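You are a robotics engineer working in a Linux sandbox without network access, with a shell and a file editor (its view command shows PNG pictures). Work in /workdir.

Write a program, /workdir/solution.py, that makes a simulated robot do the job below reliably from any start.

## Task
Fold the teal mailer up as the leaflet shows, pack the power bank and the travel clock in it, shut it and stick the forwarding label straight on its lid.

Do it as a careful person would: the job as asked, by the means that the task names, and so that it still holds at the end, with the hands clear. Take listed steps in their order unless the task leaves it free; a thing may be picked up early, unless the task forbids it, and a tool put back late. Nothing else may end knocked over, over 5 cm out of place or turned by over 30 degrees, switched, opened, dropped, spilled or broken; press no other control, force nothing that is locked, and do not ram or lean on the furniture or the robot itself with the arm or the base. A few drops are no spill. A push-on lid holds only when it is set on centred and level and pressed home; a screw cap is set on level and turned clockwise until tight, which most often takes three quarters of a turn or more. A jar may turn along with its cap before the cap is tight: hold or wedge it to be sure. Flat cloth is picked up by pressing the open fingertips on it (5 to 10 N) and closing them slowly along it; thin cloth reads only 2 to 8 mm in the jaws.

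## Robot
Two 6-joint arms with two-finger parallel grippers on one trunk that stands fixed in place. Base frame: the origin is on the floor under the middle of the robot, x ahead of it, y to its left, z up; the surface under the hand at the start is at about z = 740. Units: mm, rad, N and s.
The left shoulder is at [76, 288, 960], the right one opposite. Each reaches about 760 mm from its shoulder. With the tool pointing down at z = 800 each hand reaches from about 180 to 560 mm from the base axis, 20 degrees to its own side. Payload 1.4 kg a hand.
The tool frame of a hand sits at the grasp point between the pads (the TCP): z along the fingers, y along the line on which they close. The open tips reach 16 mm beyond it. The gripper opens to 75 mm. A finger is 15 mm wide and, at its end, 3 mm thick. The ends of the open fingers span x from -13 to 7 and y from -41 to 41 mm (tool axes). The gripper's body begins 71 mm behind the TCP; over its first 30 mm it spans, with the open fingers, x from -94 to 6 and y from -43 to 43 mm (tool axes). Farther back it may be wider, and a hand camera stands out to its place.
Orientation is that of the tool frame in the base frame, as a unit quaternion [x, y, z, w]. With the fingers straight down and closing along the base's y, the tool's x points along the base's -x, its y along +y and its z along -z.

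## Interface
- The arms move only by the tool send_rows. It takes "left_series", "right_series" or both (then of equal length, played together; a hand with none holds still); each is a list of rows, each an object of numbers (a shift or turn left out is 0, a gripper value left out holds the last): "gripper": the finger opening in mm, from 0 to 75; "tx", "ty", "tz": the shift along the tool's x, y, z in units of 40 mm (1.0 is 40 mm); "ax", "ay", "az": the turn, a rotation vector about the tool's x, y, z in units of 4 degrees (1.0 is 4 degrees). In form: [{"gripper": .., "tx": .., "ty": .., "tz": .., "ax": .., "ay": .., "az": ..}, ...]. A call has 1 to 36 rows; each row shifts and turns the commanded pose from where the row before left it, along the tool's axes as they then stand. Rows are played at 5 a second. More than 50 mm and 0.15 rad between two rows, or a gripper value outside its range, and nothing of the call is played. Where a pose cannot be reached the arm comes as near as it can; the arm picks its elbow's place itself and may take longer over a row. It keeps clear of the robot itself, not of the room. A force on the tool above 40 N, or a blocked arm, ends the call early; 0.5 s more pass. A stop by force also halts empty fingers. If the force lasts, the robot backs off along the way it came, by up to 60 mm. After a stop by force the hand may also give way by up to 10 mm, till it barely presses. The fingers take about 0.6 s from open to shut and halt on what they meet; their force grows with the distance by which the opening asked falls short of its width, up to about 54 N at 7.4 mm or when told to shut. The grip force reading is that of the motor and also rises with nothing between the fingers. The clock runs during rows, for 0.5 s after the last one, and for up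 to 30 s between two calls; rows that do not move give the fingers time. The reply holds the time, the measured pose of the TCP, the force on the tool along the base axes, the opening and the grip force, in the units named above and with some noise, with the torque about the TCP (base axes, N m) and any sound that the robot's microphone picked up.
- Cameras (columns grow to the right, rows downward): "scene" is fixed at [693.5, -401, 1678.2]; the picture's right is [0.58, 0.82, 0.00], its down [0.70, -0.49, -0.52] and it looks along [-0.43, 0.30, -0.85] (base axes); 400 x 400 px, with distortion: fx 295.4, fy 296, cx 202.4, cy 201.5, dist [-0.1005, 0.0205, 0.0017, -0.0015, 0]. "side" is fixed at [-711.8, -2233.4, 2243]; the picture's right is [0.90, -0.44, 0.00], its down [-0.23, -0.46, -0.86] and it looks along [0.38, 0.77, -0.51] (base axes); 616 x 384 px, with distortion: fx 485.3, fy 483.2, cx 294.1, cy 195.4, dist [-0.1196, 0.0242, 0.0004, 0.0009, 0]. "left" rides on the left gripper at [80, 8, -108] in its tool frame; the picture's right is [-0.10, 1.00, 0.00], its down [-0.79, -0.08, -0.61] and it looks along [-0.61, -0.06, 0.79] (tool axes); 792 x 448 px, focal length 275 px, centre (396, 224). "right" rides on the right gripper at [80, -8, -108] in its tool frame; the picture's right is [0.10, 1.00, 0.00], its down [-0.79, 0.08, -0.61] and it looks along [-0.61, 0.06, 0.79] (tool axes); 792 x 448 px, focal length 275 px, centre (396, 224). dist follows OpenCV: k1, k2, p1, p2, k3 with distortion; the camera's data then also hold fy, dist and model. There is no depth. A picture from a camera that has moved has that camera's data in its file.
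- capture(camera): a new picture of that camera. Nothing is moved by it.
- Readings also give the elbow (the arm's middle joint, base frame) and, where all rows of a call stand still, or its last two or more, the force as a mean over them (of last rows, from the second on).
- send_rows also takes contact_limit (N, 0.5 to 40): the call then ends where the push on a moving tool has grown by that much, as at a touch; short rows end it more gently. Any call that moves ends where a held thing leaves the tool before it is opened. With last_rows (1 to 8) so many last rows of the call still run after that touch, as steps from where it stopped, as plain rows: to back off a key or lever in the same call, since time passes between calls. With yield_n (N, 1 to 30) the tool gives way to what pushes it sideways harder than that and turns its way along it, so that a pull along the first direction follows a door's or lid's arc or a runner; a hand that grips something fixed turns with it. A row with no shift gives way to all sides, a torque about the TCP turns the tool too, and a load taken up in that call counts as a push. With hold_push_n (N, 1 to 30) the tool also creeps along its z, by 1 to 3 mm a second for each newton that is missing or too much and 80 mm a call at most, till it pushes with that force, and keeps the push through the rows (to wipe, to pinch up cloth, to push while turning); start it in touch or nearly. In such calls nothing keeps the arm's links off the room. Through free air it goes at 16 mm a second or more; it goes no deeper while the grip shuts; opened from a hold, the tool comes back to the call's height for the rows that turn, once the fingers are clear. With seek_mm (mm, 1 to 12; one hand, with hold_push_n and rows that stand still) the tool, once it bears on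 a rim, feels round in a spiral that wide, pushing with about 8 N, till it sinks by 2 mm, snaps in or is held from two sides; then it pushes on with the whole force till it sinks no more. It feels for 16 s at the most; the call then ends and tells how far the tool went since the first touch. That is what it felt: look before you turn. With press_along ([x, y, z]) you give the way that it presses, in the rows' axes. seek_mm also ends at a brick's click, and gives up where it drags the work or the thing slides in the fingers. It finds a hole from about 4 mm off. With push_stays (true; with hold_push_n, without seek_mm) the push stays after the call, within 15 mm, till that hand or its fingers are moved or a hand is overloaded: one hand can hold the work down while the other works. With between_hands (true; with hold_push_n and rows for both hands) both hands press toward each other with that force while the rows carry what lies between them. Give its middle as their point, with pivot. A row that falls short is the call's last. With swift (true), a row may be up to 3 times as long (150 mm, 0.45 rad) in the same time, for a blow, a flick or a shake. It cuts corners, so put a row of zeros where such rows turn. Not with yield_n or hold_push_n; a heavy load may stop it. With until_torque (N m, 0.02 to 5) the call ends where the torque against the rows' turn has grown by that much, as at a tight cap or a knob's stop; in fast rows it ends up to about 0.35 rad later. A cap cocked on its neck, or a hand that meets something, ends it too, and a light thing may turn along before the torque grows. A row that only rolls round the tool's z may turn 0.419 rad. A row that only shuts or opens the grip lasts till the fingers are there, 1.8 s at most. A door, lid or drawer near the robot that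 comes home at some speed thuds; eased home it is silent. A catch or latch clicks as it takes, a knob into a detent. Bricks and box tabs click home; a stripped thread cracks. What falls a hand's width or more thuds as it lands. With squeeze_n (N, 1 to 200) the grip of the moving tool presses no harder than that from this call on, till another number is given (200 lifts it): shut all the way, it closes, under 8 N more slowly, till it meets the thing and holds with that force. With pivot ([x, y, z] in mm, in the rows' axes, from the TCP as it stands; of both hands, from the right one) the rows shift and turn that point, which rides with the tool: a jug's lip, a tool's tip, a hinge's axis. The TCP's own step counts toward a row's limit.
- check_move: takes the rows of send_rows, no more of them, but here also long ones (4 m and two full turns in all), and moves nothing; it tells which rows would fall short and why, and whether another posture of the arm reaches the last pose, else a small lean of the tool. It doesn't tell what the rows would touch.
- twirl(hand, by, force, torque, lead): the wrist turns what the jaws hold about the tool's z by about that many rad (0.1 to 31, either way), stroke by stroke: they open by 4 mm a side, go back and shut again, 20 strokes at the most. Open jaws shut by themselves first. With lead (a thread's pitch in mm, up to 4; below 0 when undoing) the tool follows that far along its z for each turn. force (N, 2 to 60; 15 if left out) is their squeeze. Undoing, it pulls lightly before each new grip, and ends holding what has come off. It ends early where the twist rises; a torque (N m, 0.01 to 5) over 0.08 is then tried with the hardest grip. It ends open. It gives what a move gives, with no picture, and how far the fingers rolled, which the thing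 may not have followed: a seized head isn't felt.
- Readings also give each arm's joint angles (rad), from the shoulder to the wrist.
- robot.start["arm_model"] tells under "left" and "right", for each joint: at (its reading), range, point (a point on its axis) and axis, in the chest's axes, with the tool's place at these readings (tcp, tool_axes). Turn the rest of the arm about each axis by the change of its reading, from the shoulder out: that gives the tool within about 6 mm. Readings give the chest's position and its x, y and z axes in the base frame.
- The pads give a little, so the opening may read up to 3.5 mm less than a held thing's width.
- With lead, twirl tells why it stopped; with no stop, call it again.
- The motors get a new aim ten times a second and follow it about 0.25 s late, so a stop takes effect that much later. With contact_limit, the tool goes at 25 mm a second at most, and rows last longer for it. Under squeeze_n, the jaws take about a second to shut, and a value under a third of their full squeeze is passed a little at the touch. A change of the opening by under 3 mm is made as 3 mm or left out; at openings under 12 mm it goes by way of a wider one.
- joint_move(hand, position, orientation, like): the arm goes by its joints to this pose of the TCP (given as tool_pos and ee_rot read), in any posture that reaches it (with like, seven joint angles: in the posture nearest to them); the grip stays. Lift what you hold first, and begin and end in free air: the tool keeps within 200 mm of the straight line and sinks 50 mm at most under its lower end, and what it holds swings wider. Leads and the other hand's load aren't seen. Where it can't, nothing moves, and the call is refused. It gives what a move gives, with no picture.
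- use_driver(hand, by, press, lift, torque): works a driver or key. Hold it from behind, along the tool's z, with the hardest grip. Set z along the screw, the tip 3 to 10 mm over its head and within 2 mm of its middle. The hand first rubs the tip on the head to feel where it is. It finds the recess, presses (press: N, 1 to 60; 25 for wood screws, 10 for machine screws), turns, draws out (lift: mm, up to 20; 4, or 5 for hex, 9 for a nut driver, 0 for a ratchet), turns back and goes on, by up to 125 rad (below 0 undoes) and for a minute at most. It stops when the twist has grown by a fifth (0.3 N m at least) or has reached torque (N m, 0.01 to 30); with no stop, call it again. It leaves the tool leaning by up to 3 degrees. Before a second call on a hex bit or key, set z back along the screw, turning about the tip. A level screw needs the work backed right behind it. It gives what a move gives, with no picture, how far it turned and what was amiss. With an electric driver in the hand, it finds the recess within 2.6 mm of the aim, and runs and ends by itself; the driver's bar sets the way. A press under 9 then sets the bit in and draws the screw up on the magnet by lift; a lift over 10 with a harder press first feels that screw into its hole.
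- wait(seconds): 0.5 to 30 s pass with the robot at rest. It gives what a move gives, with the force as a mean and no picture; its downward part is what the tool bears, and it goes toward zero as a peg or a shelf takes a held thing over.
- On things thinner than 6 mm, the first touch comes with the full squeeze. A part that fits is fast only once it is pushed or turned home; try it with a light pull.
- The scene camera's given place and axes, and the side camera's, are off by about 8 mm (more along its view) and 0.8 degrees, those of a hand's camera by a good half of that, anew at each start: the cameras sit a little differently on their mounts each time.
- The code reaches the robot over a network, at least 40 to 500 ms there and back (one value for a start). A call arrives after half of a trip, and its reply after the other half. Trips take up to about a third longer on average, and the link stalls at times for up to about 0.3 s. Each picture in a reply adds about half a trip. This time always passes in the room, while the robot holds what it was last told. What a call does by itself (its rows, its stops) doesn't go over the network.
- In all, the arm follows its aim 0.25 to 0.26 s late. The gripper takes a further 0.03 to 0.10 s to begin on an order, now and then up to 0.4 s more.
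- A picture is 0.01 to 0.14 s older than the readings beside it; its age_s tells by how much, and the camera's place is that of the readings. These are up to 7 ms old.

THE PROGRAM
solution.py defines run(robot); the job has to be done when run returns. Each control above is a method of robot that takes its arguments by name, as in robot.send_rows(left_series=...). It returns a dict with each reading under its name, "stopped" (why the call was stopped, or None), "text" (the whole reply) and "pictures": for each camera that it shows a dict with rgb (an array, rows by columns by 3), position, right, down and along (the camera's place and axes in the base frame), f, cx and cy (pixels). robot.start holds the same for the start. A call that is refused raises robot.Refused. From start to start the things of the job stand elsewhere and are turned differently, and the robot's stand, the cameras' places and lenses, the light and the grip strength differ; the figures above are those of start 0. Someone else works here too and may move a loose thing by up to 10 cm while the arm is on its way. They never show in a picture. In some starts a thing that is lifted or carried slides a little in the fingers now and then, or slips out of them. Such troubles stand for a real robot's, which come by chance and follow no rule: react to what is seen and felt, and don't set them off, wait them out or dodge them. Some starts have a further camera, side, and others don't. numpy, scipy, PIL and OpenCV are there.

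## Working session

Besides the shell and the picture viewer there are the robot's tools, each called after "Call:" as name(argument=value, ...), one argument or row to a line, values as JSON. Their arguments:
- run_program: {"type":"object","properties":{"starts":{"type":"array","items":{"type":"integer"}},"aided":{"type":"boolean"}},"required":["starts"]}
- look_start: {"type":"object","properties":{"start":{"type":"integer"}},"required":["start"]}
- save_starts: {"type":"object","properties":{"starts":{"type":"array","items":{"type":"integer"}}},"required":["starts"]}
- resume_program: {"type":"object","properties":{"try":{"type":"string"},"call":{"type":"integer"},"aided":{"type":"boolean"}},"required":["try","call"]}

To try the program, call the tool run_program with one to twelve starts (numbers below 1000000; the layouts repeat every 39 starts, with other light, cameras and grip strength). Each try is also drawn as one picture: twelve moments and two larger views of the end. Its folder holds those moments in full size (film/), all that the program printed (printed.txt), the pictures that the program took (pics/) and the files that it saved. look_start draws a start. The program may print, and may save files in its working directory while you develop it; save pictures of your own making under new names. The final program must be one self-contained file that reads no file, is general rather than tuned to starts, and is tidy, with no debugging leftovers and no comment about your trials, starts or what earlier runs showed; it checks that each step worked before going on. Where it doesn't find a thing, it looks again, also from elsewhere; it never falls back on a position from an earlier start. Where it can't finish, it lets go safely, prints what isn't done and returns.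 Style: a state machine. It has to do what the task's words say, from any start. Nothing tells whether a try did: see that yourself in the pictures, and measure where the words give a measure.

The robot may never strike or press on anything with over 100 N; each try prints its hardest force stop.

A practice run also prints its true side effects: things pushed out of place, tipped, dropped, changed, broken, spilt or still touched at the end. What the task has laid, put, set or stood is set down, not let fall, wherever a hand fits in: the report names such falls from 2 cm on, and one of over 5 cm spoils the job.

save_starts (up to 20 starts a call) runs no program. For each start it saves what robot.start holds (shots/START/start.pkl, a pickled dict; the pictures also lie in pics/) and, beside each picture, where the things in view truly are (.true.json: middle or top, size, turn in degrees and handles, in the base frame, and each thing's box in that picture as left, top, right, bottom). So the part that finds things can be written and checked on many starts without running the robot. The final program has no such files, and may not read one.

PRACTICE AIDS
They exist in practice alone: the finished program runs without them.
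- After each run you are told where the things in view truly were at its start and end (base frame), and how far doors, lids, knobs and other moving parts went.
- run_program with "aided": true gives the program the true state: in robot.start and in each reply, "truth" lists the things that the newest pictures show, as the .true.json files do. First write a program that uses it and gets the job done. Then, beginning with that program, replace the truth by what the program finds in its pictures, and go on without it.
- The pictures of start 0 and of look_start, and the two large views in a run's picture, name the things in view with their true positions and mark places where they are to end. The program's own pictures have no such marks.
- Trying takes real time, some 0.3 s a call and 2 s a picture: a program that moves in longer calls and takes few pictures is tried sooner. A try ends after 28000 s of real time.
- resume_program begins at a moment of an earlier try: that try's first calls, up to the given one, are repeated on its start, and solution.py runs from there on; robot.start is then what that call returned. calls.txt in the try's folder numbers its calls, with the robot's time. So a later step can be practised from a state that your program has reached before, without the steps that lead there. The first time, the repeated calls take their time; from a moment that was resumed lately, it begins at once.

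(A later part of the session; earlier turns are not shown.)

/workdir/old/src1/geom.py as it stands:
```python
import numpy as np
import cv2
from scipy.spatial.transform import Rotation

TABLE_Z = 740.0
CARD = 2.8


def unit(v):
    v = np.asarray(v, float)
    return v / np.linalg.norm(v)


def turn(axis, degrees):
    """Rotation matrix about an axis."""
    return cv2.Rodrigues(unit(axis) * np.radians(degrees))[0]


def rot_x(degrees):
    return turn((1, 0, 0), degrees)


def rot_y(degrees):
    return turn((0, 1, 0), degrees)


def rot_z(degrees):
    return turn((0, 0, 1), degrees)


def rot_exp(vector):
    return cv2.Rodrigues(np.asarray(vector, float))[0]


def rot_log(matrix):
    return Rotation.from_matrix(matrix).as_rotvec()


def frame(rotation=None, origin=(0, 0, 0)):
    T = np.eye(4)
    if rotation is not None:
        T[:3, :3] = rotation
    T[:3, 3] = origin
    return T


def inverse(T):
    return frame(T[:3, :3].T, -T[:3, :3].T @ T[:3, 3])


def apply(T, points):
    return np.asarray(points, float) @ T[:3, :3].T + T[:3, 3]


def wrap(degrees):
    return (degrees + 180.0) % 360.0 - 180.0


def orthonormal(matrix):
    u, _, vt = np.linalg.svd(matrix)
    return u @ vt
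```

```bash
cd /workdir && cat src/geom.py src/kin.py src/model.py
```

```text
import itertools

import cv2
import numpy as np
from scipy.sparse import csgraph, csr_matrix
from scipy.spatial.transform import Rotation

TABLE_Z = 740.0
CARD = 2.8
HANDS = ('left', 'right')
SIDE = {'left': 1, 'right': -1}
OTHER = {'left': 'right', 'right': 'left'}
X, Y, UP = np.eye(3)


class Setback(Exception):
    """A step did not come out as it should."""


# ---------------------------------------------------------------- frames (4 x 4, singly or stacked)

def unit(v):
    v = np.asarray(v, float)
    return v / np.linalg.norm(v, axis=-1, keepdims=True)


def cross(a, b):
    a, b = np.asarray(a, float), np.asarray(b, float)
    return a[..., [1, 2, 0]] * b[..., [2, 0, 1]] - a[..., [2, 0, 1]] * b[..., [1, 2, 0]]


def turn(axis, degrees):
    """Rotation matrices about axes."""
    skew = cross(np.eye(3), unit(axis)[..., None, :])
    angle = np.radians(degrees)[..., None, None]
    return np.eye(3) + np.sin(angle) * skew + (1 - np.cos(angle)) * (skew @ skew)


def rot_x(degrees):
    return turn(X, degrees)


def rot_y(degrees):
    return turn(Y, degrees)


def rot_z(degrees):
    return turn(UP, degrees)


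def rot_exp(vector):
    return cv2.Rodrigues(np.asarray(vector, float))[0]


def rot_log(matrix):
    return Rotation.from_matrix(matrix).as_rotvec()


def frame(rotation=None, origin=(0, 0, 0)):
    rotation, origin = np.eye(3) if rotation is None else rotation, np.asarray(origin, float)
    T = np.zeros(np.broadcast_shapes(rotation.shape[:-2], origin.shape[:-1]) + (4, 4))
    T[..., :3, :3], T[..., :3, 3], T[..., 3, 3] = rotation, origin, 1
    return T


def rotate(R, vectors):
    return (R @ np.asarray(vectors, float)[..., None])[..., 0]


def inverse(T):
    R = np.swapaxes(T[..., :3, :3], -1, -2)
    return frame(R, -rotate(R, T[..., :3, 3]))


def apply(T, points):
    if T.ndim == 2:
        return np.asarray(points, float) @ T[:3, :3].T + T[:3, 3]
    return rotate(T[..., :3, :3], points) + T[..., :3, 3]


def placed(R, place, point):
    """The frame with axes R that has its own point at a given place."""
    return frame(R, np.asarray(place, float) - rotate(R, point))


def pointing(along, camera_side):
    """Tool axes with the fingers along one direction and the camera toward another."""
    z = unit(along)
    y = unit(cross(z, camera_side))
    return np.stack(np.broadcast_arrays(cross(y, z), y, z), -1)


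def vectors(x, y, z):
    return np.stack(np.broadcast_arrays(x, y, z), -1).astype(float)


def sin(degrees):
    return np.sin(np.radians(degrees))


def cos(degrees):
    return np.cos(np.radians(degrees))


def heading(vector):
    return np.degrees(np.arctan2(vector[..., 1], vector[..., 0]))


def wrap(degrees):
    return (degrees + 180.0) % 360.0 - 180.0


def orthonormal(matrix):
    u, _, vt = np.linalg.svd(matrix)
    return u @ vt


def blend(A, B, t, point=(0, 0, 0)):
    """A frame part way from A to B; the given tool point goes in a straight line."""
    R = A[:3, :3] @ rot_exp(t * rot_log(A[:3, :3].T @ B[:3, :3]))
    return placed(R, (1 - t) * apply(A, point) + t * apply(B, point), point)


def apart(A, B, point=(0, 0, 0)):
    """Distance (mm) and angle (degrees) between two frames."""
    angle = np.degrees(np.linalg.norm(rot_log(A[:3, :3].T @ B[:3, :3])))
    return np.linalg.norm(apply(A, point) - apply(B, point)), angle


def densify(start, goals, step, angle=5.0, point=(0, 0, 0)):
    """Frames, one a row, that lead from start through the goals."""
    path = []
    for goal in goals:
        distance, twist = apart(start, goal, point)
        count = max(1, int(np.ceil(max(distance / step, twist / angle) - 1e-6)))
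        path += [blend(start, goal, (i + 1) / count, point) for i in range(count)]
        start = goal


# ---------------------------------------------------------------- arm kinematics

JOINTS = [0, 1, 3, 4, 5, 6]
DOWN = np.diag([-1.0, 1.0, -1.0])
WRIST = np.array([-43.9, 0.0, -166.0])


class Chain:
    """The nominal chain of one arm, as the motors' readings describe it."""
    SHOULDER, UPPER, FOREARM, CROOK, KNUCKLE = 20.0, 264.0, 244.9, 60.0, 74.1

    def __init__(self, model, chest, side):
        self.side = side
        self.at = np.array(model['at'])[JOINTS]
        self.limits = np.array(model['range'])[JOINTS]
        self.points = apply(chest, np.array(model['point'])[JOINTS])
        self.axes = unit(np.array(model['axis'])[JOINTS] @ chest[:3, :3].T)
        self.tool = chest @ frame(orthonormal(np.array(model['tool_axes']).T), model['tcp'])
        self.foot = np.r_[self.points[0, :2], self.points[1, 2]]

    def forward(self, q):
        """Tool frame, joint points and joint axes."""
        turns = turn(self.axes, np.degrees(q - self.at))
        R, t = np.eye(3), np.zeros(3)
        points, axes = np.empty((2,) + q.shape + (3,))
        for i in range(6):
            points[..., i, :], axes[..., i, :] = R @ self.points[i] + t, R @ self.axes[i]
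            R = R @ turns[..., i, :, :]
            t = points[..., i, :] - R @ self.points[i]
        return frame(R, t) @ self.tool, points, axes

    def guess(self, goal):
        """Joint angles for tool frames in closed form, and how far the arm could still stretch (mm)."""
        x, z = goal[..., :3, 0], goal[..., :3, 2]
        wrist = apply(goal, WRIST) - self.foot
        swing = heading(wrist)
        radial, lateral = vectors(cos(swing), sin(swing), 0), vectors(-sin(swing), cos(swing), 0)
        pitch = np.arctan2((z * radial).sum(-1), z[..., 2]) % (2 * np.pi)
        tilt = np.arcsin(np.clip((z * lateral).sum(-1), -1, 1))
        out = (wrist * radial).sum(-1) - self.SHOULDER - self.KNUCKLE * np.sin(pitch)
        up = wrist[..., 2] - self.KNUCKLE * np.cos(pitch)
        span, lower = np.hypot(out, up), np.hypot(self.FOREARM, self.CROOK)
        elbow = np.arccos(np.clip((span ** 2 - self.UPPER ** 2 - lower ** 2) / (2 * self.UPPER * lower), -1, 1))
        shoulder = np.arctan2(out, up) - np.arctan2(lower * np.sin(elbow), self.UPPER + lower * np.cos(elbow))
        elbow = elbow + np.arctan2(self.CROOK, self.FOREARM)
        unrolled = np.cos(pitch)[..., None] * radial - np.sin(pitch)[..., None] * UP
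        roll = np.arctan2((cross(unrolled, x) * z).sum(-1), (unrolled * x).sum(-1))
        q = [-self.side * np.radians(swing), shoulder, elbow, pitch - shoulder - elbow,
             np.pi / 2 + self.side * tilt, -self.side * roll]
        return np.stack(q, -1), self.UPPER + lower - span

    def refine(self, goal, q):
        """Joint angles for tool frames, from angles that are nearly right."""
        for _ in range(3):
            T, points, axes = self.forward(q)
            twist = cross(np.swapaxes(T[..., :3, :3], -1, -2), np.swapaxes(goal[..., :3, :3], -1, -2)).sum(-2) / 2
            error = np.concatenate([goal[..., :3, 3] - T[..., :3, 3], 200 * twist], -1)
            J = np.concatenate([cross(axes, T[..., None, :3, 3] - points), 200 * axes], -1)
            q = q + np.linalg.solve(J @ np.swapaxes(J, -1, -2) + 20 * np.eye(6), J @ error[..., None])[..., 0]
        return q


def camera_mount(side):
    """The hand camera's nominal frame in the tool frame; side is +1 for the left hand."""
    axes = [[-0.0975 * side, 0.9952, 0], [-0.7867, -0.077 * side, -0.6125], [-0.6095, -0.06 * side, 0.7905]]
    return frame(orthonormal(np.array(axes).T), [80, 7.9 * side, -107.8])


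class ArmModel:
    """Where the tool and its camera truly are, given the motors' angles and the arm's error terms.

    The terms: base shift and tilt (6), joint zeros (6), sag per unit load (6), play (6), camera mount (6).
    """
    SIZE = 30
    MEAN = np.r_[0, 0, -2, 0, -0.5, 0, np.zeros(6), 0, 0.03, 0.21, 0.46, 0.45, 0,
                 -0.17, -0.06, -0.02, 0, -0.08, -0.02, np.zeros(6)]
    SPREAD = np.r_[3, 3, 5, 0.6, 0.6, 0.3, 2.5, 1.5, 1.5, 3, 2, 2, 0.01, 0.05, 0.1, 0.25, 0.25, 0.01,
                   np.full(6, 0.06), 4, 4, 9, 0.5, 0.5, 0.5]
    MASSES = np.triu(np.tile([1.3, 1.0, 0.45, 0.4, 0.7], (6, 1)), -1)
    STIFFNESS = np.array([55, 70, 70, 22, 12, 12.0])
    SHUNNED = np.array([0, 0, 0, 0, 6, 0])

    def __init__(self, chain):
        self.chain = chain
        self.mount = camera_mount(chain.side)
        self.terms = self.MEAN.copy()

    def load(self, q):
        """Gravity's torque on each joint (N m), from rough link masses."""
        T, points, axes = self.chain.forward(q)
        hand = apply(T, (-40, 0, -100))[..., None, :]
        centres = np.concatenate([(points[..., 1:5, :] + points[..., 2:6, :]) / 2, hand], -2)
        lever = self.MASSES @ centres - self.MASSES.sum(1)[:, None] * points
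        return 0.00981 * cross(lever, axes)[..., 2] - (0, 8, 5, 0, 0, 0)

    def base(self, terms):
        return placed(rot_exp(np.radians(terms[3:6])), self.chain.points[0] + terms[:3], self.chain.points[0])

    def bend(self, terms, load, lean):
        return np.radians(terms[6:12] + terms[12:18] * load + terms[18:24] * lean)

    def links(self, q, lean=0.0):
        """The true tool frame, joint points and joint axes."""
        base = self.base(self.terms)
        T, points, axes = self.chain.forward(q + self.bend(self.terms, self.load(q), lean))
        return base @ T, apply(base, points), axes @ base[:3, :3].T

    def true_mount(self, terms):
        return self.mount @ frame(rot_exp(np.radians(terms[27:30])), terms[24:27])

    def camera(self, terms, q, load, lean):
        """The camera's frame, and its shift and turn (base axes) per unit of each term."""
        base = self.base(terms)
        T, points, axes = self.chain.forward(q + self.bend(terms, load, lean))
        C = base @ T @ self.true_mount(terms)
        points, axes = apply(base, points), axes @ base[:3, :3].T

        def turns(about, through):
            return np.radians(np.r_[cross(about, C[:3, 3] - through).T, about.T])
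        joints = turns(axes, points)
        return C, np.c_[np.eye(6, 3), turns(np.eye(3), points[0]), joints, joints * load, joints * lean,
                        np.r_[C[:3, :3], np.zeros((3, 3))], turns(C[:3, :3].T, C[:3, 3])]

    def solve(self, goal, exact=True):
        """Motor angles that bring the tool truly to these frames, and the margin to the arm's limits (degrees)."""
        goal = inverse(self.base(self.terms)) @ goal
        links, stretch = self.chain.guess(goal)
        q = links - self.bend(self.terms, 0.0, 0.0)
        if exact:
            q = self.chain.refine(goal, links) - self.bend(self.terms, self.load(q), 0.0)
        return q, np.minimum(self.spare(q), (stretch - 8) / 2)

    def spare(self, q):
        return (np.degrees(np.minimum(q - self.chain.limits[:, 0], self.chain.limits[:, 1] - q)) - self.SHUNNED).min(-1)

    def strain(self, q, force, point):
        """How far the soft joints must be urged beyond their angles to bear with a force at a tool point."""
        T, points, axes = self.chain.forward(q)
        return rotate(cross(axes, apply(T, point)[..., None, :] - points), force) / 1000 / self.STIFFNESS


# ---------------------------------------------------------------- the mailer's shape
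#
# Box frame: origin in the middle of the floor panel, in the card's middle plane; x along the long side
# (+x is the side named R), +y toward the lid, z up. Outlines are given as they lie in the flat blank.

FLOOR_X, FLOOR_Y = 88.2, 56.5
WALL = 63.0
EAR_X, WING_X = 85.0, 77.0
TOP_X, INNER_X, INNER_END = 151.2, 158.2, 217.0
LID_Y, TUCK_Y, TUCK_END, FRONT_END = 119.5, 229.0, 286.0, 117.3


def arc(x, y, radius, start, end, count):
    return [(x + radius * np.cos(a), y + radius * np.sin(a)) for a in np.radians(np.linspace(start, end, count))]


def mirrored(half):
    return half + [(-x, y) for x, y in half[::-1]]


def blank_panels():
    """name: (parent, point on the crease, crease axis, outline)."""
    panels = {
        'floor': (None, (0, 0), (1, 0), mirrored([(FLOOR_X, -FLOOR_Y), (FLOOR_X, FLOOR_Y)])),
        'front': ('floor', (0, -FLOOR_Y), (-1, 0),
                  mirrored(arc(0, -FRONT_END, 10.5, 67, 0, 3) + [(EAR_X, -FRONT_END), (EAR_X, -FLOOR_Y)])),
        'back': ('floor', (0, FLOOR_Y), (1, 0), mirrored([(EAR_X, FLOOR_Y), (EAR_X, LID_Y)])),
        'lid': ('back', (0, LID_Y), (1, 0), mirrored([(WING_X, LID_Y), (WING_X, TUCK_Y)])),
        'tuck': ('lid', (0, TUCK_Y), (1, 0), mirrored([(72, TUCK_Y)] + arc(50, TUCK_END - 22, 22, 0, 90, 5))),
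    }
    ear = [(EAR_X, 59.5), (133, 59.5), (135.6, 62), (135.6, 100.3), (112, 113.9), (EAR_X, 116)]
    wing = [(WING_X, 122.5), (88, 124), (102, 132), (118.5, 149.5), (130, 168), (130, 203), (WING_X, 222)]
    for side, s in (('R', 1), ('L', -1)):
        def sided(points):
            return [(s * x, y) for x, y in points]
        for name, parent, crease, outline in (
                ('front_ear', 'front', EAR_X, [(x, -y) for x, y in ear]),
                ('back_ear', 'back', EAR_X, ear),
                ('wing', 'lid', WING_X, wing),
                ('outer', 'floor', FLOOR_X, [(FLOOR_X, -57), (TOP_X, -57), (TOP_X, 57), (FLOOR_X, 57)]),
                ('top', 'outer' + side, TOP_X, [(TOP_X, -53.2), (INNER_X, -53.2), (INNER_X, 53.2), (TOP_X, 53.2)]),
                ('inner', 'top' + side, INNER_X, [(INNER_X, -53.2), (INNER_END, -50), (INNER_END, 50), (INNER_X, 53.2)])):
            panels[name + side] = (parent, (s * crease, 0), (0, -s), sided(outline))
    return panels


class Blank:
    """Panels and creases of the mailer. A shape is an array of crease angles in degrees, one a panel."""

    def __init__(self):
        panels = blank_panels()
        self.names = list(panels)
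        self.index = {name: i for i, name in enumerate(self.names)}
        self.parent = [self.index.get(p[0], -1) for p in panels.values()]
        self.pivot = np.array([(*p[1], 0) for p in panels.values()], float)
        self.axis = np.array([(*p[2], 0) for p in panels.values()], float)
        self.outlines = [self.anticlockwise(np.array(p[3], float)) for p in panels.values()]
        self.count = len(self.names)
        self.carries = np.eye(self.count, dtype=bool)
        for i in range(1, self.count):
            self.carries[:, i] |= self.carries[:, self.parent[i]]
        self.chart = np.full((960, 960), -1, np.int8)
        for i, outline in enumerate(self.outlines):
            cv2.fillPoly(self.chart, [np.round(self.to_chart(outline) * 16).astype(np.int32)], i, shift=4)
        self.distances = np.array([self.distance_map(outline) for outline in self.outlines])
        self.sample_edges()

    @staticmethod
    def anticlockwise(outline):
        following = np.roll(outline, -1, 0)
        area = (outline[:, 0] * following[:, 1] - outline[:, 1] * following[:, 0]).sum()
        return outline if area > 0 else outline[::-1]

    @staticmethod
    def distance_map(outline):
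        image = np.ones((700, 700), np.uint8)
        cv2.fillPoly(image, [np.round((outline + (350, 280)) * 16).astype(np.int32)], 0, shift=4)
        return cv2.distanceTransform(image, cv2.DIST_L2, 5)

    @staticmethod
    def to_chart(points):
        return (points + (240, 160)) * 2

    def panel_at(self, points):
        """The panel that holds each point of the flat blank, or -1."""
        cell = np.clip(np.round(self.to_chart(points)), 0, 959).astype(int)
        return self.chart[cell[..., 1], cell[..., 0]]

    def sample_edges(self, spacing=4.0):
        points, along, owner = [], [], []
        for i, outline in enumerate(self.outlines):
            for a, b in zip(outline, np.roll(outline, -1, 0)):
                length = np.linalg.norm(b - a)
                count = int(round(length / spacing)) if length > 7.5 else 0
                for t in (np.arange(count) + 0.5) / max(count, 1):
                    points.append((*(a + (b - a) * t), 0))
                    along.append((*(b - a) / length, 0))
                    owner.append(i)
        self.edge, self.along, self.owner = np.array(points), np.array(along), np.array(owner)
        self.outward = np.c_[self.along[:, 1], -self.along[:, 0], self.along[:, 2]]
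        self.neighbour = self.panel_at((self.edge + 0.9 * self.outward)[:, :2])

    def frames(self, shape):
        """For each panel, the transform from flat-blank coordinates to the box frame."""
        out = placed(turn(self.axis, shape), self.pivot, self.pivot)
        out[..., 0, :, :] = np.eye(4)
        for i in range(1, self.count):
            out[..., i, :, :] = out[..., self.parent[i], :, :] @ out[..., i, :, :]
        return out

    def changed(self, shape, **angles):
        """A shape, or a series of them, with some creases at other angles."""
        out = np.tile(shape, np.broadcast_shapes(*map(np.shape, angles.values())) + (1,))
        for name, angle in angles.items():
            out[..., self.index[name]] = angle
        return out

    def crease(self, name, shape):
        """A panel's crease as a frame: x out along the unfolded panel, z the way it folds."""
        i = self.index[name]
        axes = np.c_[cross(UP, self.axis[i]), -self.axis[i], UP]
        return self.frames(shape)[..., self.parent[i], :, :] @ frame(axes, self.pivot[i])

    def gaps(self, frames, points):
        """Distance from points (.., n, 3) to each panel (.., panel, n)."""
        local = (points[..., None, :, :] - frames[..., None, :3, 3]) @ frames[..., :3, :3]
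        cell = np.clip(np.round(local[..., :2] + (350, 280)), 0, 699).astype(int)
        beside = self.distances[np.arange(self.count)[:, None], cell[..., 1], cell[..., 0]]
        return np.hypot(beside, local[..., 2]) - CARD / 2

    def cast(self, frames, eye, targets):
        """Per panel, the fraction of the way from the eye to each target at which it is hit (inf: missed)."""
        R, t = frames[:, :3, :3], frames[:, :3, 3]
        origin = np.einsum('kji,kj->ki', R, eye - t)
        rays = (targets - eye) @ R
        depth = -origin[:, 2:] / np.where(np.abs(rays[..., 2]) < 1e-6, 1e-6, rays[..., 2])
        hit = self.panel_at(origin[:, None, :2] + depth[..., None] * rays[..., :2])
        return np.where((hit == np.arange(self.count)[:, None]) & (depth > 0), depth, np.inf)


BLANK = Blank()
```

```bash
cd /workdir && cat src/edges.py src/estimate.py src/body.py src/motion.py
```

```text
# ---------------------------------------------------------------- pictures

class View:
    """A picture with its lens, and the colour measures that tell card, table and gripper apart."""

    def __init__(self, picture):
        self.rgb = np.asarray(picture['rgb'])[..., :3]
        self.focal = np.array([picture['f'], picture.get('fy', picture['f'])], float)
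        self.centre = np.array([picture['cx'], picture['cy']], float) - 0.5
        axes = np.array([picture['right'], picture['down'], picture['along']], float).T
        self.stated = frame(orthonormal(axes), picture['position'])
        if 'dist' in picture:
            K = np.array([[self.focal[0], 0, self.centre[0]], [0, self.focal[1], self.centre[1]], [0, 0, 1]])
            self.rgb = cv2.undistort(np.ascontiguousarray(self.rgb), K, np.array(picture['dist'], float))
        smooth = cv2.GaussianBlur(self.rgb.astype(np.float32), (0, 0), 0.7)
        r, g, b = smooth[..., 0], smooth[..., 1], smooth[..., 2]
        self.teal = (g - r) / (g + r + 20)
        self.wood = (r - b) / (r + b + 40)
        self.red, self.green = r.copy(), g.copy()
        self.size = np.array(self.rgb.shape[1::-1])

    def project(self, points):
        """Pixels of points given in the camera's frame."""
        return points[..., :2] / np.maximum(points[..., 2:], 1.0) * self.focal + self.centre

    def rays(self, pixels):
        flat = (np.asarray(pixels, float) - self.centre) / self.focal
        return np.concatenate([flat, np.ones_like(flat[..., :1])], -1)

    def inside(self, pixels, margin=3):
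        return ((pixels >= margin) & (pixels < self.size - margin)).all(-1)


def sample(image, pixels):
    """Values of an image at a two-dimensional array of pixels."""
    pixels = np.clip(pixels, -1e4, 1e4).astype(np.float32)
    return cv2.remap(image, pixels[..., 0], pixels[..., 1], cv2.INTER_LINEAR, borderMode=cv2.BORDER_REPLICATE)


def peaks(strength, offsets):
    """Place and height of each row's highest peak, to a fraction of a step."""
    rows = np.arange(len(strength))
    k = np.clip(strength.argmax(1), 1, strength.shape[1] - 2)
    a, b, c = strength[rows, k - 1], strength[rows, k], strength[rows, k + 1]
    shift = np.clip(0.5 * (a - c) / np.minimum(a - 2 * b + c, -1e-6), -1, 1)
    return offsets[k] + shift * (offsets[1] - offsets[0]), b


def fingertip_pixels(views):
    """The two open fingertips in a hand's pictures: the only things that stay dark in all of them."""
    liveliness = [2.0 * v.rgb.max(-1) - v.rgb.min(-1) for v in views]
    image = cv2.GaussianBlur(np.percentile(liveliness, 70, axis=0).astype(np.float32), (0, 0), 0.6)
    image = cv2.resize(image[140:260, 270:522], None, fx=4, fy=4, interpolation=cv2.INTER_LINEAR)
    tips = []
    for start in (0, 504):
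        half = image[:, start:start + 504]
        dark, bright = np.percentile(half[-60:], 10), np.median(half[:160])
        count, labels, stats, _ = cv2.connectedComponentsWithStats((half < (dark + bright) / 2).astype(np.uint8))
        if count < 2:
            return None
        rows, columns = np.nonzero(labels == 1 + stats[1:, cv2.CC_STAT_AREA].argmax())
        cap = rows < rows.min() + 8
        tips.append(((columns[cap].mean() + start + 0.5) / 4 + 269.5, rows.min() / 4 + 139.5))
    return np.array(tips)


# ---------------------------------------------------------------- what is believed about arms and mailer

TIP = np.array([6.0, 39.2, 15.0])


class Shot:
    """A hand camera's picture with the motor angles at which it was taken."""

    def __init__(self, hand, view, q, load, lean, slack=1.0):
        self.hand, self.view, self.q, self.load, self.lean, self.slack = hand, view, q, load, lean, slack
        self.camera = None


class Edges:
    """Places in one picture at which edges of the card were found."""

    def __init__(self, shot, points, owner, normal, found, weight, sought):
        self.shot, self.points, self.owner, self.normal = shot, points, owner, normal
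        self.found, self.weight, self.sought = found, weight, sought
        self.miss = np.zeros(len(points))


class Belief:
    """One Gaussian over both arms' error terms, the mailer's place and its crease angles."""
    ARM = {'left': slice(0, ArmModel.SIZE), 'right': slice(ArmModel.SIZE, 2 * ArmModel.SIZE)}
    PLACE = slice(2 * ArmModel.SIZE, 2 * ArmModel.SIZE + 6)
    SHAPE = slice(PLACE.stop, PLACE.stop + BLANK.count)
    SIZE = SHAPE.stop
    WOBBLE = np.array([0.7, 0.7, 0.7, 0.2, 0.2, 0.2])

    def __init__(self, models):
        self.models = models
        self.mean = np.r_[ArmModel.MEAN, ArmModel.MEAN, 400, 0, TABLE_Z + CARD / 2, 0, 0, -90, np.zeros(BLANK.count)]
        self.cov = np.diag(np.r_[ArmModel.SPREAD, ArmModel.SPREAD, 30, 30, 0.05, 0.02, 0.02, 8,
                                 np.full(BLANK.count, 0.02)] ** 2)

    def box(self, mean=None):
        place = (self.mean if mean is None else mean)[self.PLACE]
        return frame(rot_z(place[5]) @ rot_exp(np.radians([place[3], place[4], 0])), place[:3])

    @property
    def shape(self):
        return self.mean[self.SHAPE]

    def angle(self, name):
        return self.shape[BLANK.index[name]]

    def doubt(self, name):
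        i = self.SHAPE.start + BLANK.index[name]
        return np.sqrt(self.cov[i, i])

    def reset(self, i, value, spread):
        self.cov[i, :] = self.cov[:, i] = 0
        self.cov[i, i], self.mean[i] = spread ** 2, value

    def expect(self, name, angle, spread):
        self.reset(self.SHAPE.start + BLANK.index[name], angle, spread)

    def put(self, x, y, yaw, shift, twist):
        for k, value, spread in ((0, x, shift), (1, y, shift), (5, yaw, twist)):
            self.reset(self.PLACE.start + k, value, spread)

    def loosen(self, shift, twist):
        for k, spread in ((0, shift), (1, shift), (5, twist)):
            self.cov[self.PLACE.start + k, self.PLACE.start + k] += spread ** 2

    def publish(self):
        for hand in HANDS:
            self.models[hand].terms = self.mean[self.ARM[hand]].copy()

    def see_fingertips(self, hand, view, pixels):
        """Fix the camera's place on the hand from where it sees the open fingertips."""
        model, part = self.models[hand], self.ARM[hand]
        tips = np.array([TIP * (1, -1, 1), TIP])

        def pixels_at(terms):
            return view.project(apply(inverse(model.true_mount(terms)), tips)).ravel()
        mean = self.mean.copy()
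        for _ in range(4):
            now = pixels_at(mean[part])
            H = np.zeros((4, self.SIZE))
            for k in range(24, 30):
                H[:, part.start + k] = (pixels_at(mean[part] + 0.01 * np.eye(ArmModel.SIZE)[k]) - now) / 0.01
            gain = self.cov @ H.T @ np.linalg.inv(H @ self.cov @ H.T + 0.3 ** 2 * np.eye(4))
            mean = self.mean + gain @ (pixels.ravel() - now + H @ (mean - self.mean))
        if np.abs(pixels_at(mean[part]) - pixels.ravel()).max() > 1.5:
            return False
        self.mean, self.cov = mean, self.cov - gain @ H @ self.cov
        self.publish()
        return True

    def camera(self, shot, mean, wobble):
        C, J = self.models[shot.hand].camera(mean[self.ARM[shot.hand]], shot.q, shot.load, shot.lean)
        return frame(rot_exp(np.radians(wobble[3:])) @ C[:3, :3], C[:3, 3] + wobble[:3]), J

    def find_edges(self, shot, C, mean, reach):
        """Seek the card's outline across each edge that the camera should see, within reach pixels."""
        view, frames = shot.view, BLANK.frames(mean[self.SHAPE])
        to_camera = inverse(C) @ self.box(mean)
        eye = inverse(to_camera)[:3, 3]
        R, t = frames[BLANK.owner, :3, :3], frames[BLANK.owner, :3, 3]
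        middle, along, outward = (np.einsum('nij,nj->ni', R, v) for v in (BLANK.edge, BLANK.along, BLANK.outward))
        middle, face = middle + t, R[:, :, 2]
        sight = middle - eye
        distance = np.linalg.norm(sight, axis=1)
        across = cross(along, sight)
        across /= np.linalg.norm(across, axis=1)[:, None] + 1e-9
        across *= np.where((across * outward).sum(1) < 0, -1, 1)[:, None]
        lift = np.sign((across * face).sum(1)) * CARD / 2
        rim = middle + lift[:, None] * face
        seen = apply(to_camera, rim)
        pixels = view.project(seen)
        keep = (seen[:, 2] > 20) & view.inside(pixels, 6) & (np.abs((along * sight).sum(1)) < 0.97 * distance)
        step = (distance / view.focal[0])[:, None] * across
        hits = BLANK.cast(frames, eye, middle - 0.5 * outward)
        keep &= ~(hits < 1 - 4.0 / distance).any(0)
        for pixels_out in (2.0, 5.0):
            keep &= ~np.isfinite(BLANK.cast(frames, eye, rim + pixels_out * step)).any(0)
        chosen = np.flatnonzero(keep)
        if len(chosen) < 5:
            return None
        pixels = pixels[chosen]
        tangent = view.project(apply(to_camera, (rim + along)[chosen])) - pixels
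        normal = np.c_[tangent[:, 1], -tangent[:, 0]] / (np.linalg.norm(tangent, axis=1)[:, None] + 1e-9)
        normal *= np.sign(((view.project(apply(to_camera, (rim + step)[chosen])) - pixels) * normal).sum(1))[:, None]
        offsets = np.arange(-reach - 4, reach + 4.01, 0.5)
        line = pixels[:, None] + offsets[None, :, None] * normal[:, None]
        teal, wood, red = sample(view.teal, line), sample(view.wood, line), sample(view.red, line)
        rise = (red[:, 9:-7] - red[:, 7:-9]) * ((teal[:, :-16] > 0.12) & (wood[:, 16:] > 0.08))
        offsets = offsets[8:-8]
        shift, height = peaks(rise * np.exp(-(offsets / reach) ** 2 / 4), offsets)
        good = height > 4
        points = BLANK.edge[chosen] + lift[chosen, None] * (0, 0, 1)
        return Edges(shot, points[good], BLANK.owner[chosen][good], normal[good],
                     (pixels + shift[:, None] * normal)[good], np.ones(good.sum()), len(chosen))

    def linearise(self, edges, C, camera_jacobian, mean):
        """Pixel misses of the found edges, and their change with the state and with the picture's wobble."""
        view, box = edges.shot.view, self.box(mean)
        frames = box @ BLANK.frames(mean[self.SHAPE])
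        world = np.einsum('nij,nj->ni', frames[edges.owner, :3, :3], edges.points) + frames[edges.owner, :3, 3]
        seen = apply(inverse(C), world)
        seen[:, 2] = np.maximum(seen[:, 2], 5.0)
        edges.miss = ((edges.found - view.project(seen)) * edges.normal).sum(1)
        scaled = edges.normal * view.focal / seen[:, 2:]
        pull = np.c_[scaled, -(scaled * seen[:, :2]).sum(1) / seen[:, 2]] @ C[:3, :3].T
        by_camera = -np.c_[pull, cross(world - C[:3, 3], pull)]
        J = np.zeros((len(world), self.SIZE))
        J[:, self.ARM[edges.shot.hand]] = by_camera @ camera_jacobian
        box_axes = np.c_[box[:3, :2], (0, 0, 1)]
        J[:, self.PLACE] = np.c_[pull, np.radians(cross(world - box[:3, 3], pull) @ box_axes)]
        axes = np.einsum('kij,kj->ki', frames[:, :3, :3], BLANK.axis)
        pivots = np.einsum('kij,kj->ki', frames[:, :3, :3], BLANK.pivot) + frames[:, :3, 3]
        swing = cross(world, pull) @ axes.T - pull @ cross(axes, pivots).T
        J[:, self.SHAPE] = np.radians(swing) * BLANK.carries[:, edges.owner].T
        J[:, self.SHAPE.start] = 0
        return J, by_camera * np.r_[1, 1, 1, np.radians([1, 1, 1])]

    def fit(self, shots, reaches=(14, 9, 6, 4, 3), start=None):
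        """Fit the pictures. Gives the mean, covariance and edges; the belief itself is left as it is."""
        size = self.SIZE + 6 * len(shots)
        prior = np.r_[self.mean, np.zeros(size - self.SIZE)]
        knowledge = np.zeros((size, size))
        knowledge[:self.SIZE, :self.SIZE] = np.linalg.inv(self.cov)
        wobbles = [slice(self.SIZE + 6 * i, self.SIZE + 6 * i + 6) for i in range(len(shots))]
        for shot, part in zip(shots, wobbles):
            knowledge[part, part] = np.diag((shot.slack * self.WOBBLE) ** -2)
        x = prior.copy()
        if start is not None:
            x[:self.SIZE] = start
        for reach in reaches:
            found = [self.find_edges(shot, self.camera(shot, x, x[part])[0], x, reach)
                     for shot, part in zip(shots, wobbles)]
            for _ in range(3):
                H, g = knowledge.copy(), knowledge @ (prior - x)
                for shot, part, edges in zip(shots, wobbles, found):
                    shot.camera, camera_jacobian = self.camera(shot, x, x[part])
                    if edges is None or not len(edges.points):
                        continue
                    J = np.zeros((len(edges.points), size))
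                    J[:, :self.SIZE], J[:, part] = self.linearise(edges, shot.camera, camera_jacobian, x)
                    noise = 0.3 * reach
                    weight = edges.weight / noise ** 2 / (1 + (edges.miss / noise) ** 2)
                    H += J.T @ (J * weight[:, None])
                    g += J.T @ (edges.miss * weight)
                x = x + np.linalg.solve(H, g)
        return x[:self.SIZE], np.linalg.inv(H)[:self.SIZE, :self.SIZE], [e for e in found if e is not None]

    def adopt(self, mean, cov):
        self.mean, self.cov = mean.copy(), (cov + cov.T) / 2
        self.publish()


# ---------------------------------------------------------------- the arms' bulk, as balls

class Bulk:
    """Balls that cover an arm: the two fingers, the hand with its camera, the wrist, forearm and upper arm."""
    FINGER = np.array([(-2, 1.5, 13, 3), (3, 1.5, 13, 3), (-8, 3, 4, 4.5), (2, 3, 4, 4.5), (-17, 4, -7, 6), (-7, 4, -7, 6),
                       (3, 4, -7, 6), (-28, 6, -21, 8), (-13, 6, -21, 8), (3, 6, -21, 8), (-42, 8, -37, 10),
                       (-20, 8, -37, 10), (3, 9, -37, 11), (-80, 10, -55, 12), (-58, 10, -52, 13), (-36, 10, -54, 13),
                       (-15, 10, -54, 13), (4, 10, -54, 13)])
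    PALM = np.array([(x, y, -77, 17) for x in (-82, -55, -30, -6) for y in (-30, 0, 30)]
                    + [(-44, 0, z, 31) for z in (-105, -130, -155, -180)] + [(-83, 0, -98, 16)]
                    + [(x, 0, -123, 6) for x in (-5, 8, 21, 34, 47, 60)] + [(83, 0, -120, 21)])
    HAND = np.r_[FINGER, FINGER * (1, -1, 1, 1), PALM]
    FINGERS = 2 * len(FINGER)
    SPREAD = np.r_[np.repeat([0.5, -0.5], len(FINGER)), np.zeros(len(PALM))][:, None] * Y
    RADII = np.r_[HAND[:, 3], 36, 38, 32, 38, 38, np.full(7, 36), np.full(5, 48)]
    LOWER = len(RADII) - 12
    AT_WORK = np.r_[np.maximum(0, 16 + 0.17 * (HAND[:, 2] - 16)), np.zeros(len(RADII) - len(HAND))]
    LARGE = np.flatnonzero(RADII >= 6)

    @classmethod
    def centres(cls, links, opening):
        T, points, axes = links
        local = cls.HAND[:, :3] + np.asarray(opening, float)[..., None, None] * cls.SPREAD
        shoulder, elbow, knuckle, motor = (points[..., [i], :] for i in (1, 2, 3, 4))
        wrist, hinge = apply(T, WRIST)[..., None, :], axes[..., [3], :]
        crook = elbow + 60 * unit(cross(hinge, elbow - knuckle) + 0.245 * (knuckle - elbow))
        return np.concatenate([
            local @ np.swapaxes(T[..., :3, :3], -1, -2) + T[..., None, :3, 3],
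            wrist + np.c_[[45, 72]] * unit(motor - wrist), (knuckle + motor) / 2, knuckle + np.c_[[15, -15]] * hinge,
            crook + np.c_[np.linspace(0, 0.86, 7)] * (knuckle - crook),
            shoulder + np.c_[np.linspace(0.2, 1, 5)] * (elbow - shoulder)], -2)

    @classmethod
    def between(cls, a, b):
        """The gap from each ball of an arm (.., ball, 3) to another arm in any of its poses."""
        b = b[..., cls.LARGE, :].reshape(-1, 3)
        squared = (a ** 2).sum(-1)[..., None] + (b ** 2).sum(-1) - 2 * a @ b.T
        radii = np.resize(cls.RADII[cls.LARGE], len(b))
        return (np.sqrt(np.maximum(squared, 0)) - radii).min(-1) - cls.RADII


class Block:
    """A thing in the way, as a box with a frame and half sizes."""

    def __init__(self, pose, half):
        self.pose, self.half = pose, np.array(half, float)

    def gaps(self, points):
        return np.linalg.norm(np.maximum(np.abs(apply(inverse(self.pose), points)) - self.half, 0), axis=-1)


STAND = Block(frame(None, (0, 0, 805)), (156, 417, 45))


# ---------------------------------------------------------------- moving the arms

TIP_END = np.array([0.0, 0.0, 16.0])
WIDE = 75.0


class Arm:
    """One arm: its readings, the pose last commanded, and commands that make up for the joints' friction."""
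    FRICTION = np.radians([0.33, 1.1, 0.65, 0.45, 0.62, 0.45])

    def __init__(self, hand, start):
        self.hand = hand
        chest = frame(orthonormal(np.array(start['chest axes']).T), start['chest position'])
        self.chain = Chain(start['arm_model'][hand], chest, SIDE[hand])
        self.model = ArmModel(self.chain)
        self.read(start)
        self.resync()
        self.opening = min(self.width, WIDE)

    def read(self, reply):
        self.stated = frame(Rotation.from_quat(reply[self.hand + '_ee_rot']).as_matrix(), reply[self.hand + '_tool_pos'])
        self.q = self.chain.refine(self.stated, np.array(reply[self.hand + '_joint angles'])[JOINTS])
        self.width = reply[self.hand + '_grip_width']
        self.force = np.array(reply[self.hand + '_contact_force'])

    def resync(self):
        self.command, self.q_command = self.stated.copy(), self.q.copy()

    @property
    def lean(self):
        """Which way each joint is being urged, from -1 to 1."""
        return np.clip((self.q_command - self.q) / self.FRICTION, -1, 1)

    @property
    def tool(self):
        return self.model.links(self.q, self.lean)[0]

    @property
    def balls(self):
        """The arm where it is, and where the robot takes its command to put it."""
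        return np.array([Bulk.centres(links, self.width)
                         for links in (self.model.links(self.q), self.chain.forward(self.q_command))])

    def joint_path(self, frames):
        path, margin = self.model.solve(frames)
        if margin.min() < -4:
            raise Setback(f'the {self.hand} arm cannot reach that far')
        return path

    def commands(self, path, forces=None, point=TIP_END):
        """Commands that lead each joint by its friction along a path, and bear with forces at a tool point."""
        lead, last, out = self.lean * self.FRICTION, self.q, []
        for q in path:
            lead = np.clip(lead + 12 * (q - last), -self.FRICTION, self.FRICTION)
            out.append(q + lead)
            last = q
        return np.array(out) + (0 if forces is None else self.model.strain(path, forces, point))

    def even(self, commands, openings):
        """Commands with their openings, and steps put in wherever one would be too long for a row."""
        commands = np.clip(commands, *(self.chain.limits + (0.004, -0.004)).T)
        openings = np.broadcast_to(self.opening if openings is None else openings, len(commands))
        joints = np.r_[[self.q_command], commands]
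        frames, out = self.chain.forward(joints)[0], []
        for i, opening in enumerate(openings):
            distance, angle = apart(frames[i], frames[i + 1])
            count = int(np.ceil(max(distance / 44, angle / 7.6, 1e-6)))
            out += [(q, opening) for q in np.linspace(joints[i], joints[i + 1], count + 1)[1:]]
        return out

    def rows(self, steps):
        rows = []
        for q, opening in steps:
            T = self.chain.forward(q)[0]
            step = inverse(self.command) @ T
            values = np.r_[step[:3, 3] / 40, np.degrees(rot_log(step[:3, :3])) / 4]
            rows.append(dict(zip(('tx', 'ty', 'tz', 'ax', 'ay', 'az'), map(float, values))))
            if opening != self.opening:
                rows[-1]['gripper'] = self.opening = float(np.clip(opening, 0, WIDE))
            self.command, self.q_command = T, q
        return rows


class Rig:
    """Both arms and the robot that plays their rows."""

    def __init__(self, robot):
        self.robot, self.heard = robot, ''
        self.arms = {hand: Arm(hand, robot.start) for hand in HANDS}

    def play(self, moves, rest=0, **options):
        """Play commands and openings, given per hand. A stop is a setback unless a contact limit asks for one."""
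        steps = {hand: self.arms[hand].even(*move) for hand, move in moves.items()}
        length = max(map(len, steps.values())) + rest
        steps = {hand: some + [some[-1]] * (length - len(some)) for hand, some in steps.items()}
        for first in range(0, length, 36):
            series = {hand + '_series': self.arms[hand].rows(some[first:first + 36]) for hand, some in steps.items()}
            reply = self.robot.send_rows(**series, **options)
            self.heard += ''.join(line for line in reply['text'].splitlines() if 'sound' in line)
            for arm in self.arms.values():
                arm.read(reply)
            if reply['stopped'] or 'short by' in reply['text']:
                for hand in moves:
                    self.arms[hand].resync()
                if 'contact_limit' in options:
                    return False
                raise Setback(f"a move ended early: {reply['stopped'] or 'it fell short'}")
        return True

    def along(self, hand, goals, openings=None, forces=None, point=TIP_END, step=15.0, angle=5.0):
        """Commands and openings for a path through goals; openings and forces are given at the goals."""
        arm = self.arms[hand]
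        goals = np.reshape(goals, (-1, 4, 4))
        pieces = [densify(a, [b], step, angle, point) for a, b in zip([arm.tool, *goals], goals)]
        ends = np.cumsum([len(piece) for piece in pieces]) - 1
        rows = np.arange(ends[-1] + 1)
        if openings is not None:
            openings = np.interp(rows, ends, np.broadcast_to(openings, len(goals)))
        if forces is not None:
            forces = np.array([np.interp(rows, ends, part) for part in np.broadcast_to(forces, (len(goals), 3)).T]).T
        return arm.commands(arm.joint_path(np.concatenate(pieces)), forces, point), openings

    def move(self, hand, goals, openings=None, forces=None, point=TIP_END, step=15.0, angle=5.0, **options):
        return self.play({hand: self.along(hand, goals, openings, forces, point, step, angle)}, **options)

    def grip(self, hand, opening, rest=2, **options):
        """Work the fingers alone. Gives the width that they come to."""
        arm = self.arms[hand]
        self.play({hand: ([arm.q_command], opening)}, rest, **options)
        return arm.width

    def settle(self, hand, goal, point=TIP_END, tolerance=1.2):
        """Work off what the soft joints leave between the tool and its goal."""
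        arm = self.arms[hand]
        for _ in range(3):
            if apart(arm.tool, goal, point)[0] < tolerance:
                break
            error = arm.joint_path(goal) - arm.q
            urge, need = arm.q_command - arm.q, np.sign(error) * arm.FRICTION
            slipping = np.sign(error) * (urge - need) > -0.3 * arm.FRICTION
            urge = np.where(np.abs(error) > np.radians(0.08), np.where(slipping, urge, need) + error, urge)
            self.play({hand: ([arm.q + urge], None)}, rest=2)

    def shot(self, hand, slack=1.0):
        arm = self.arms[hand]
        view = View(self.robot.capture(camera=hand)['pictures'][hand])
        q = arm.chain.refine(view.stated @ inverse(arm.model.mount), arm.q)
        return Shot(hand, view, q, arm.model.load(q), arm.lean, slack)
```

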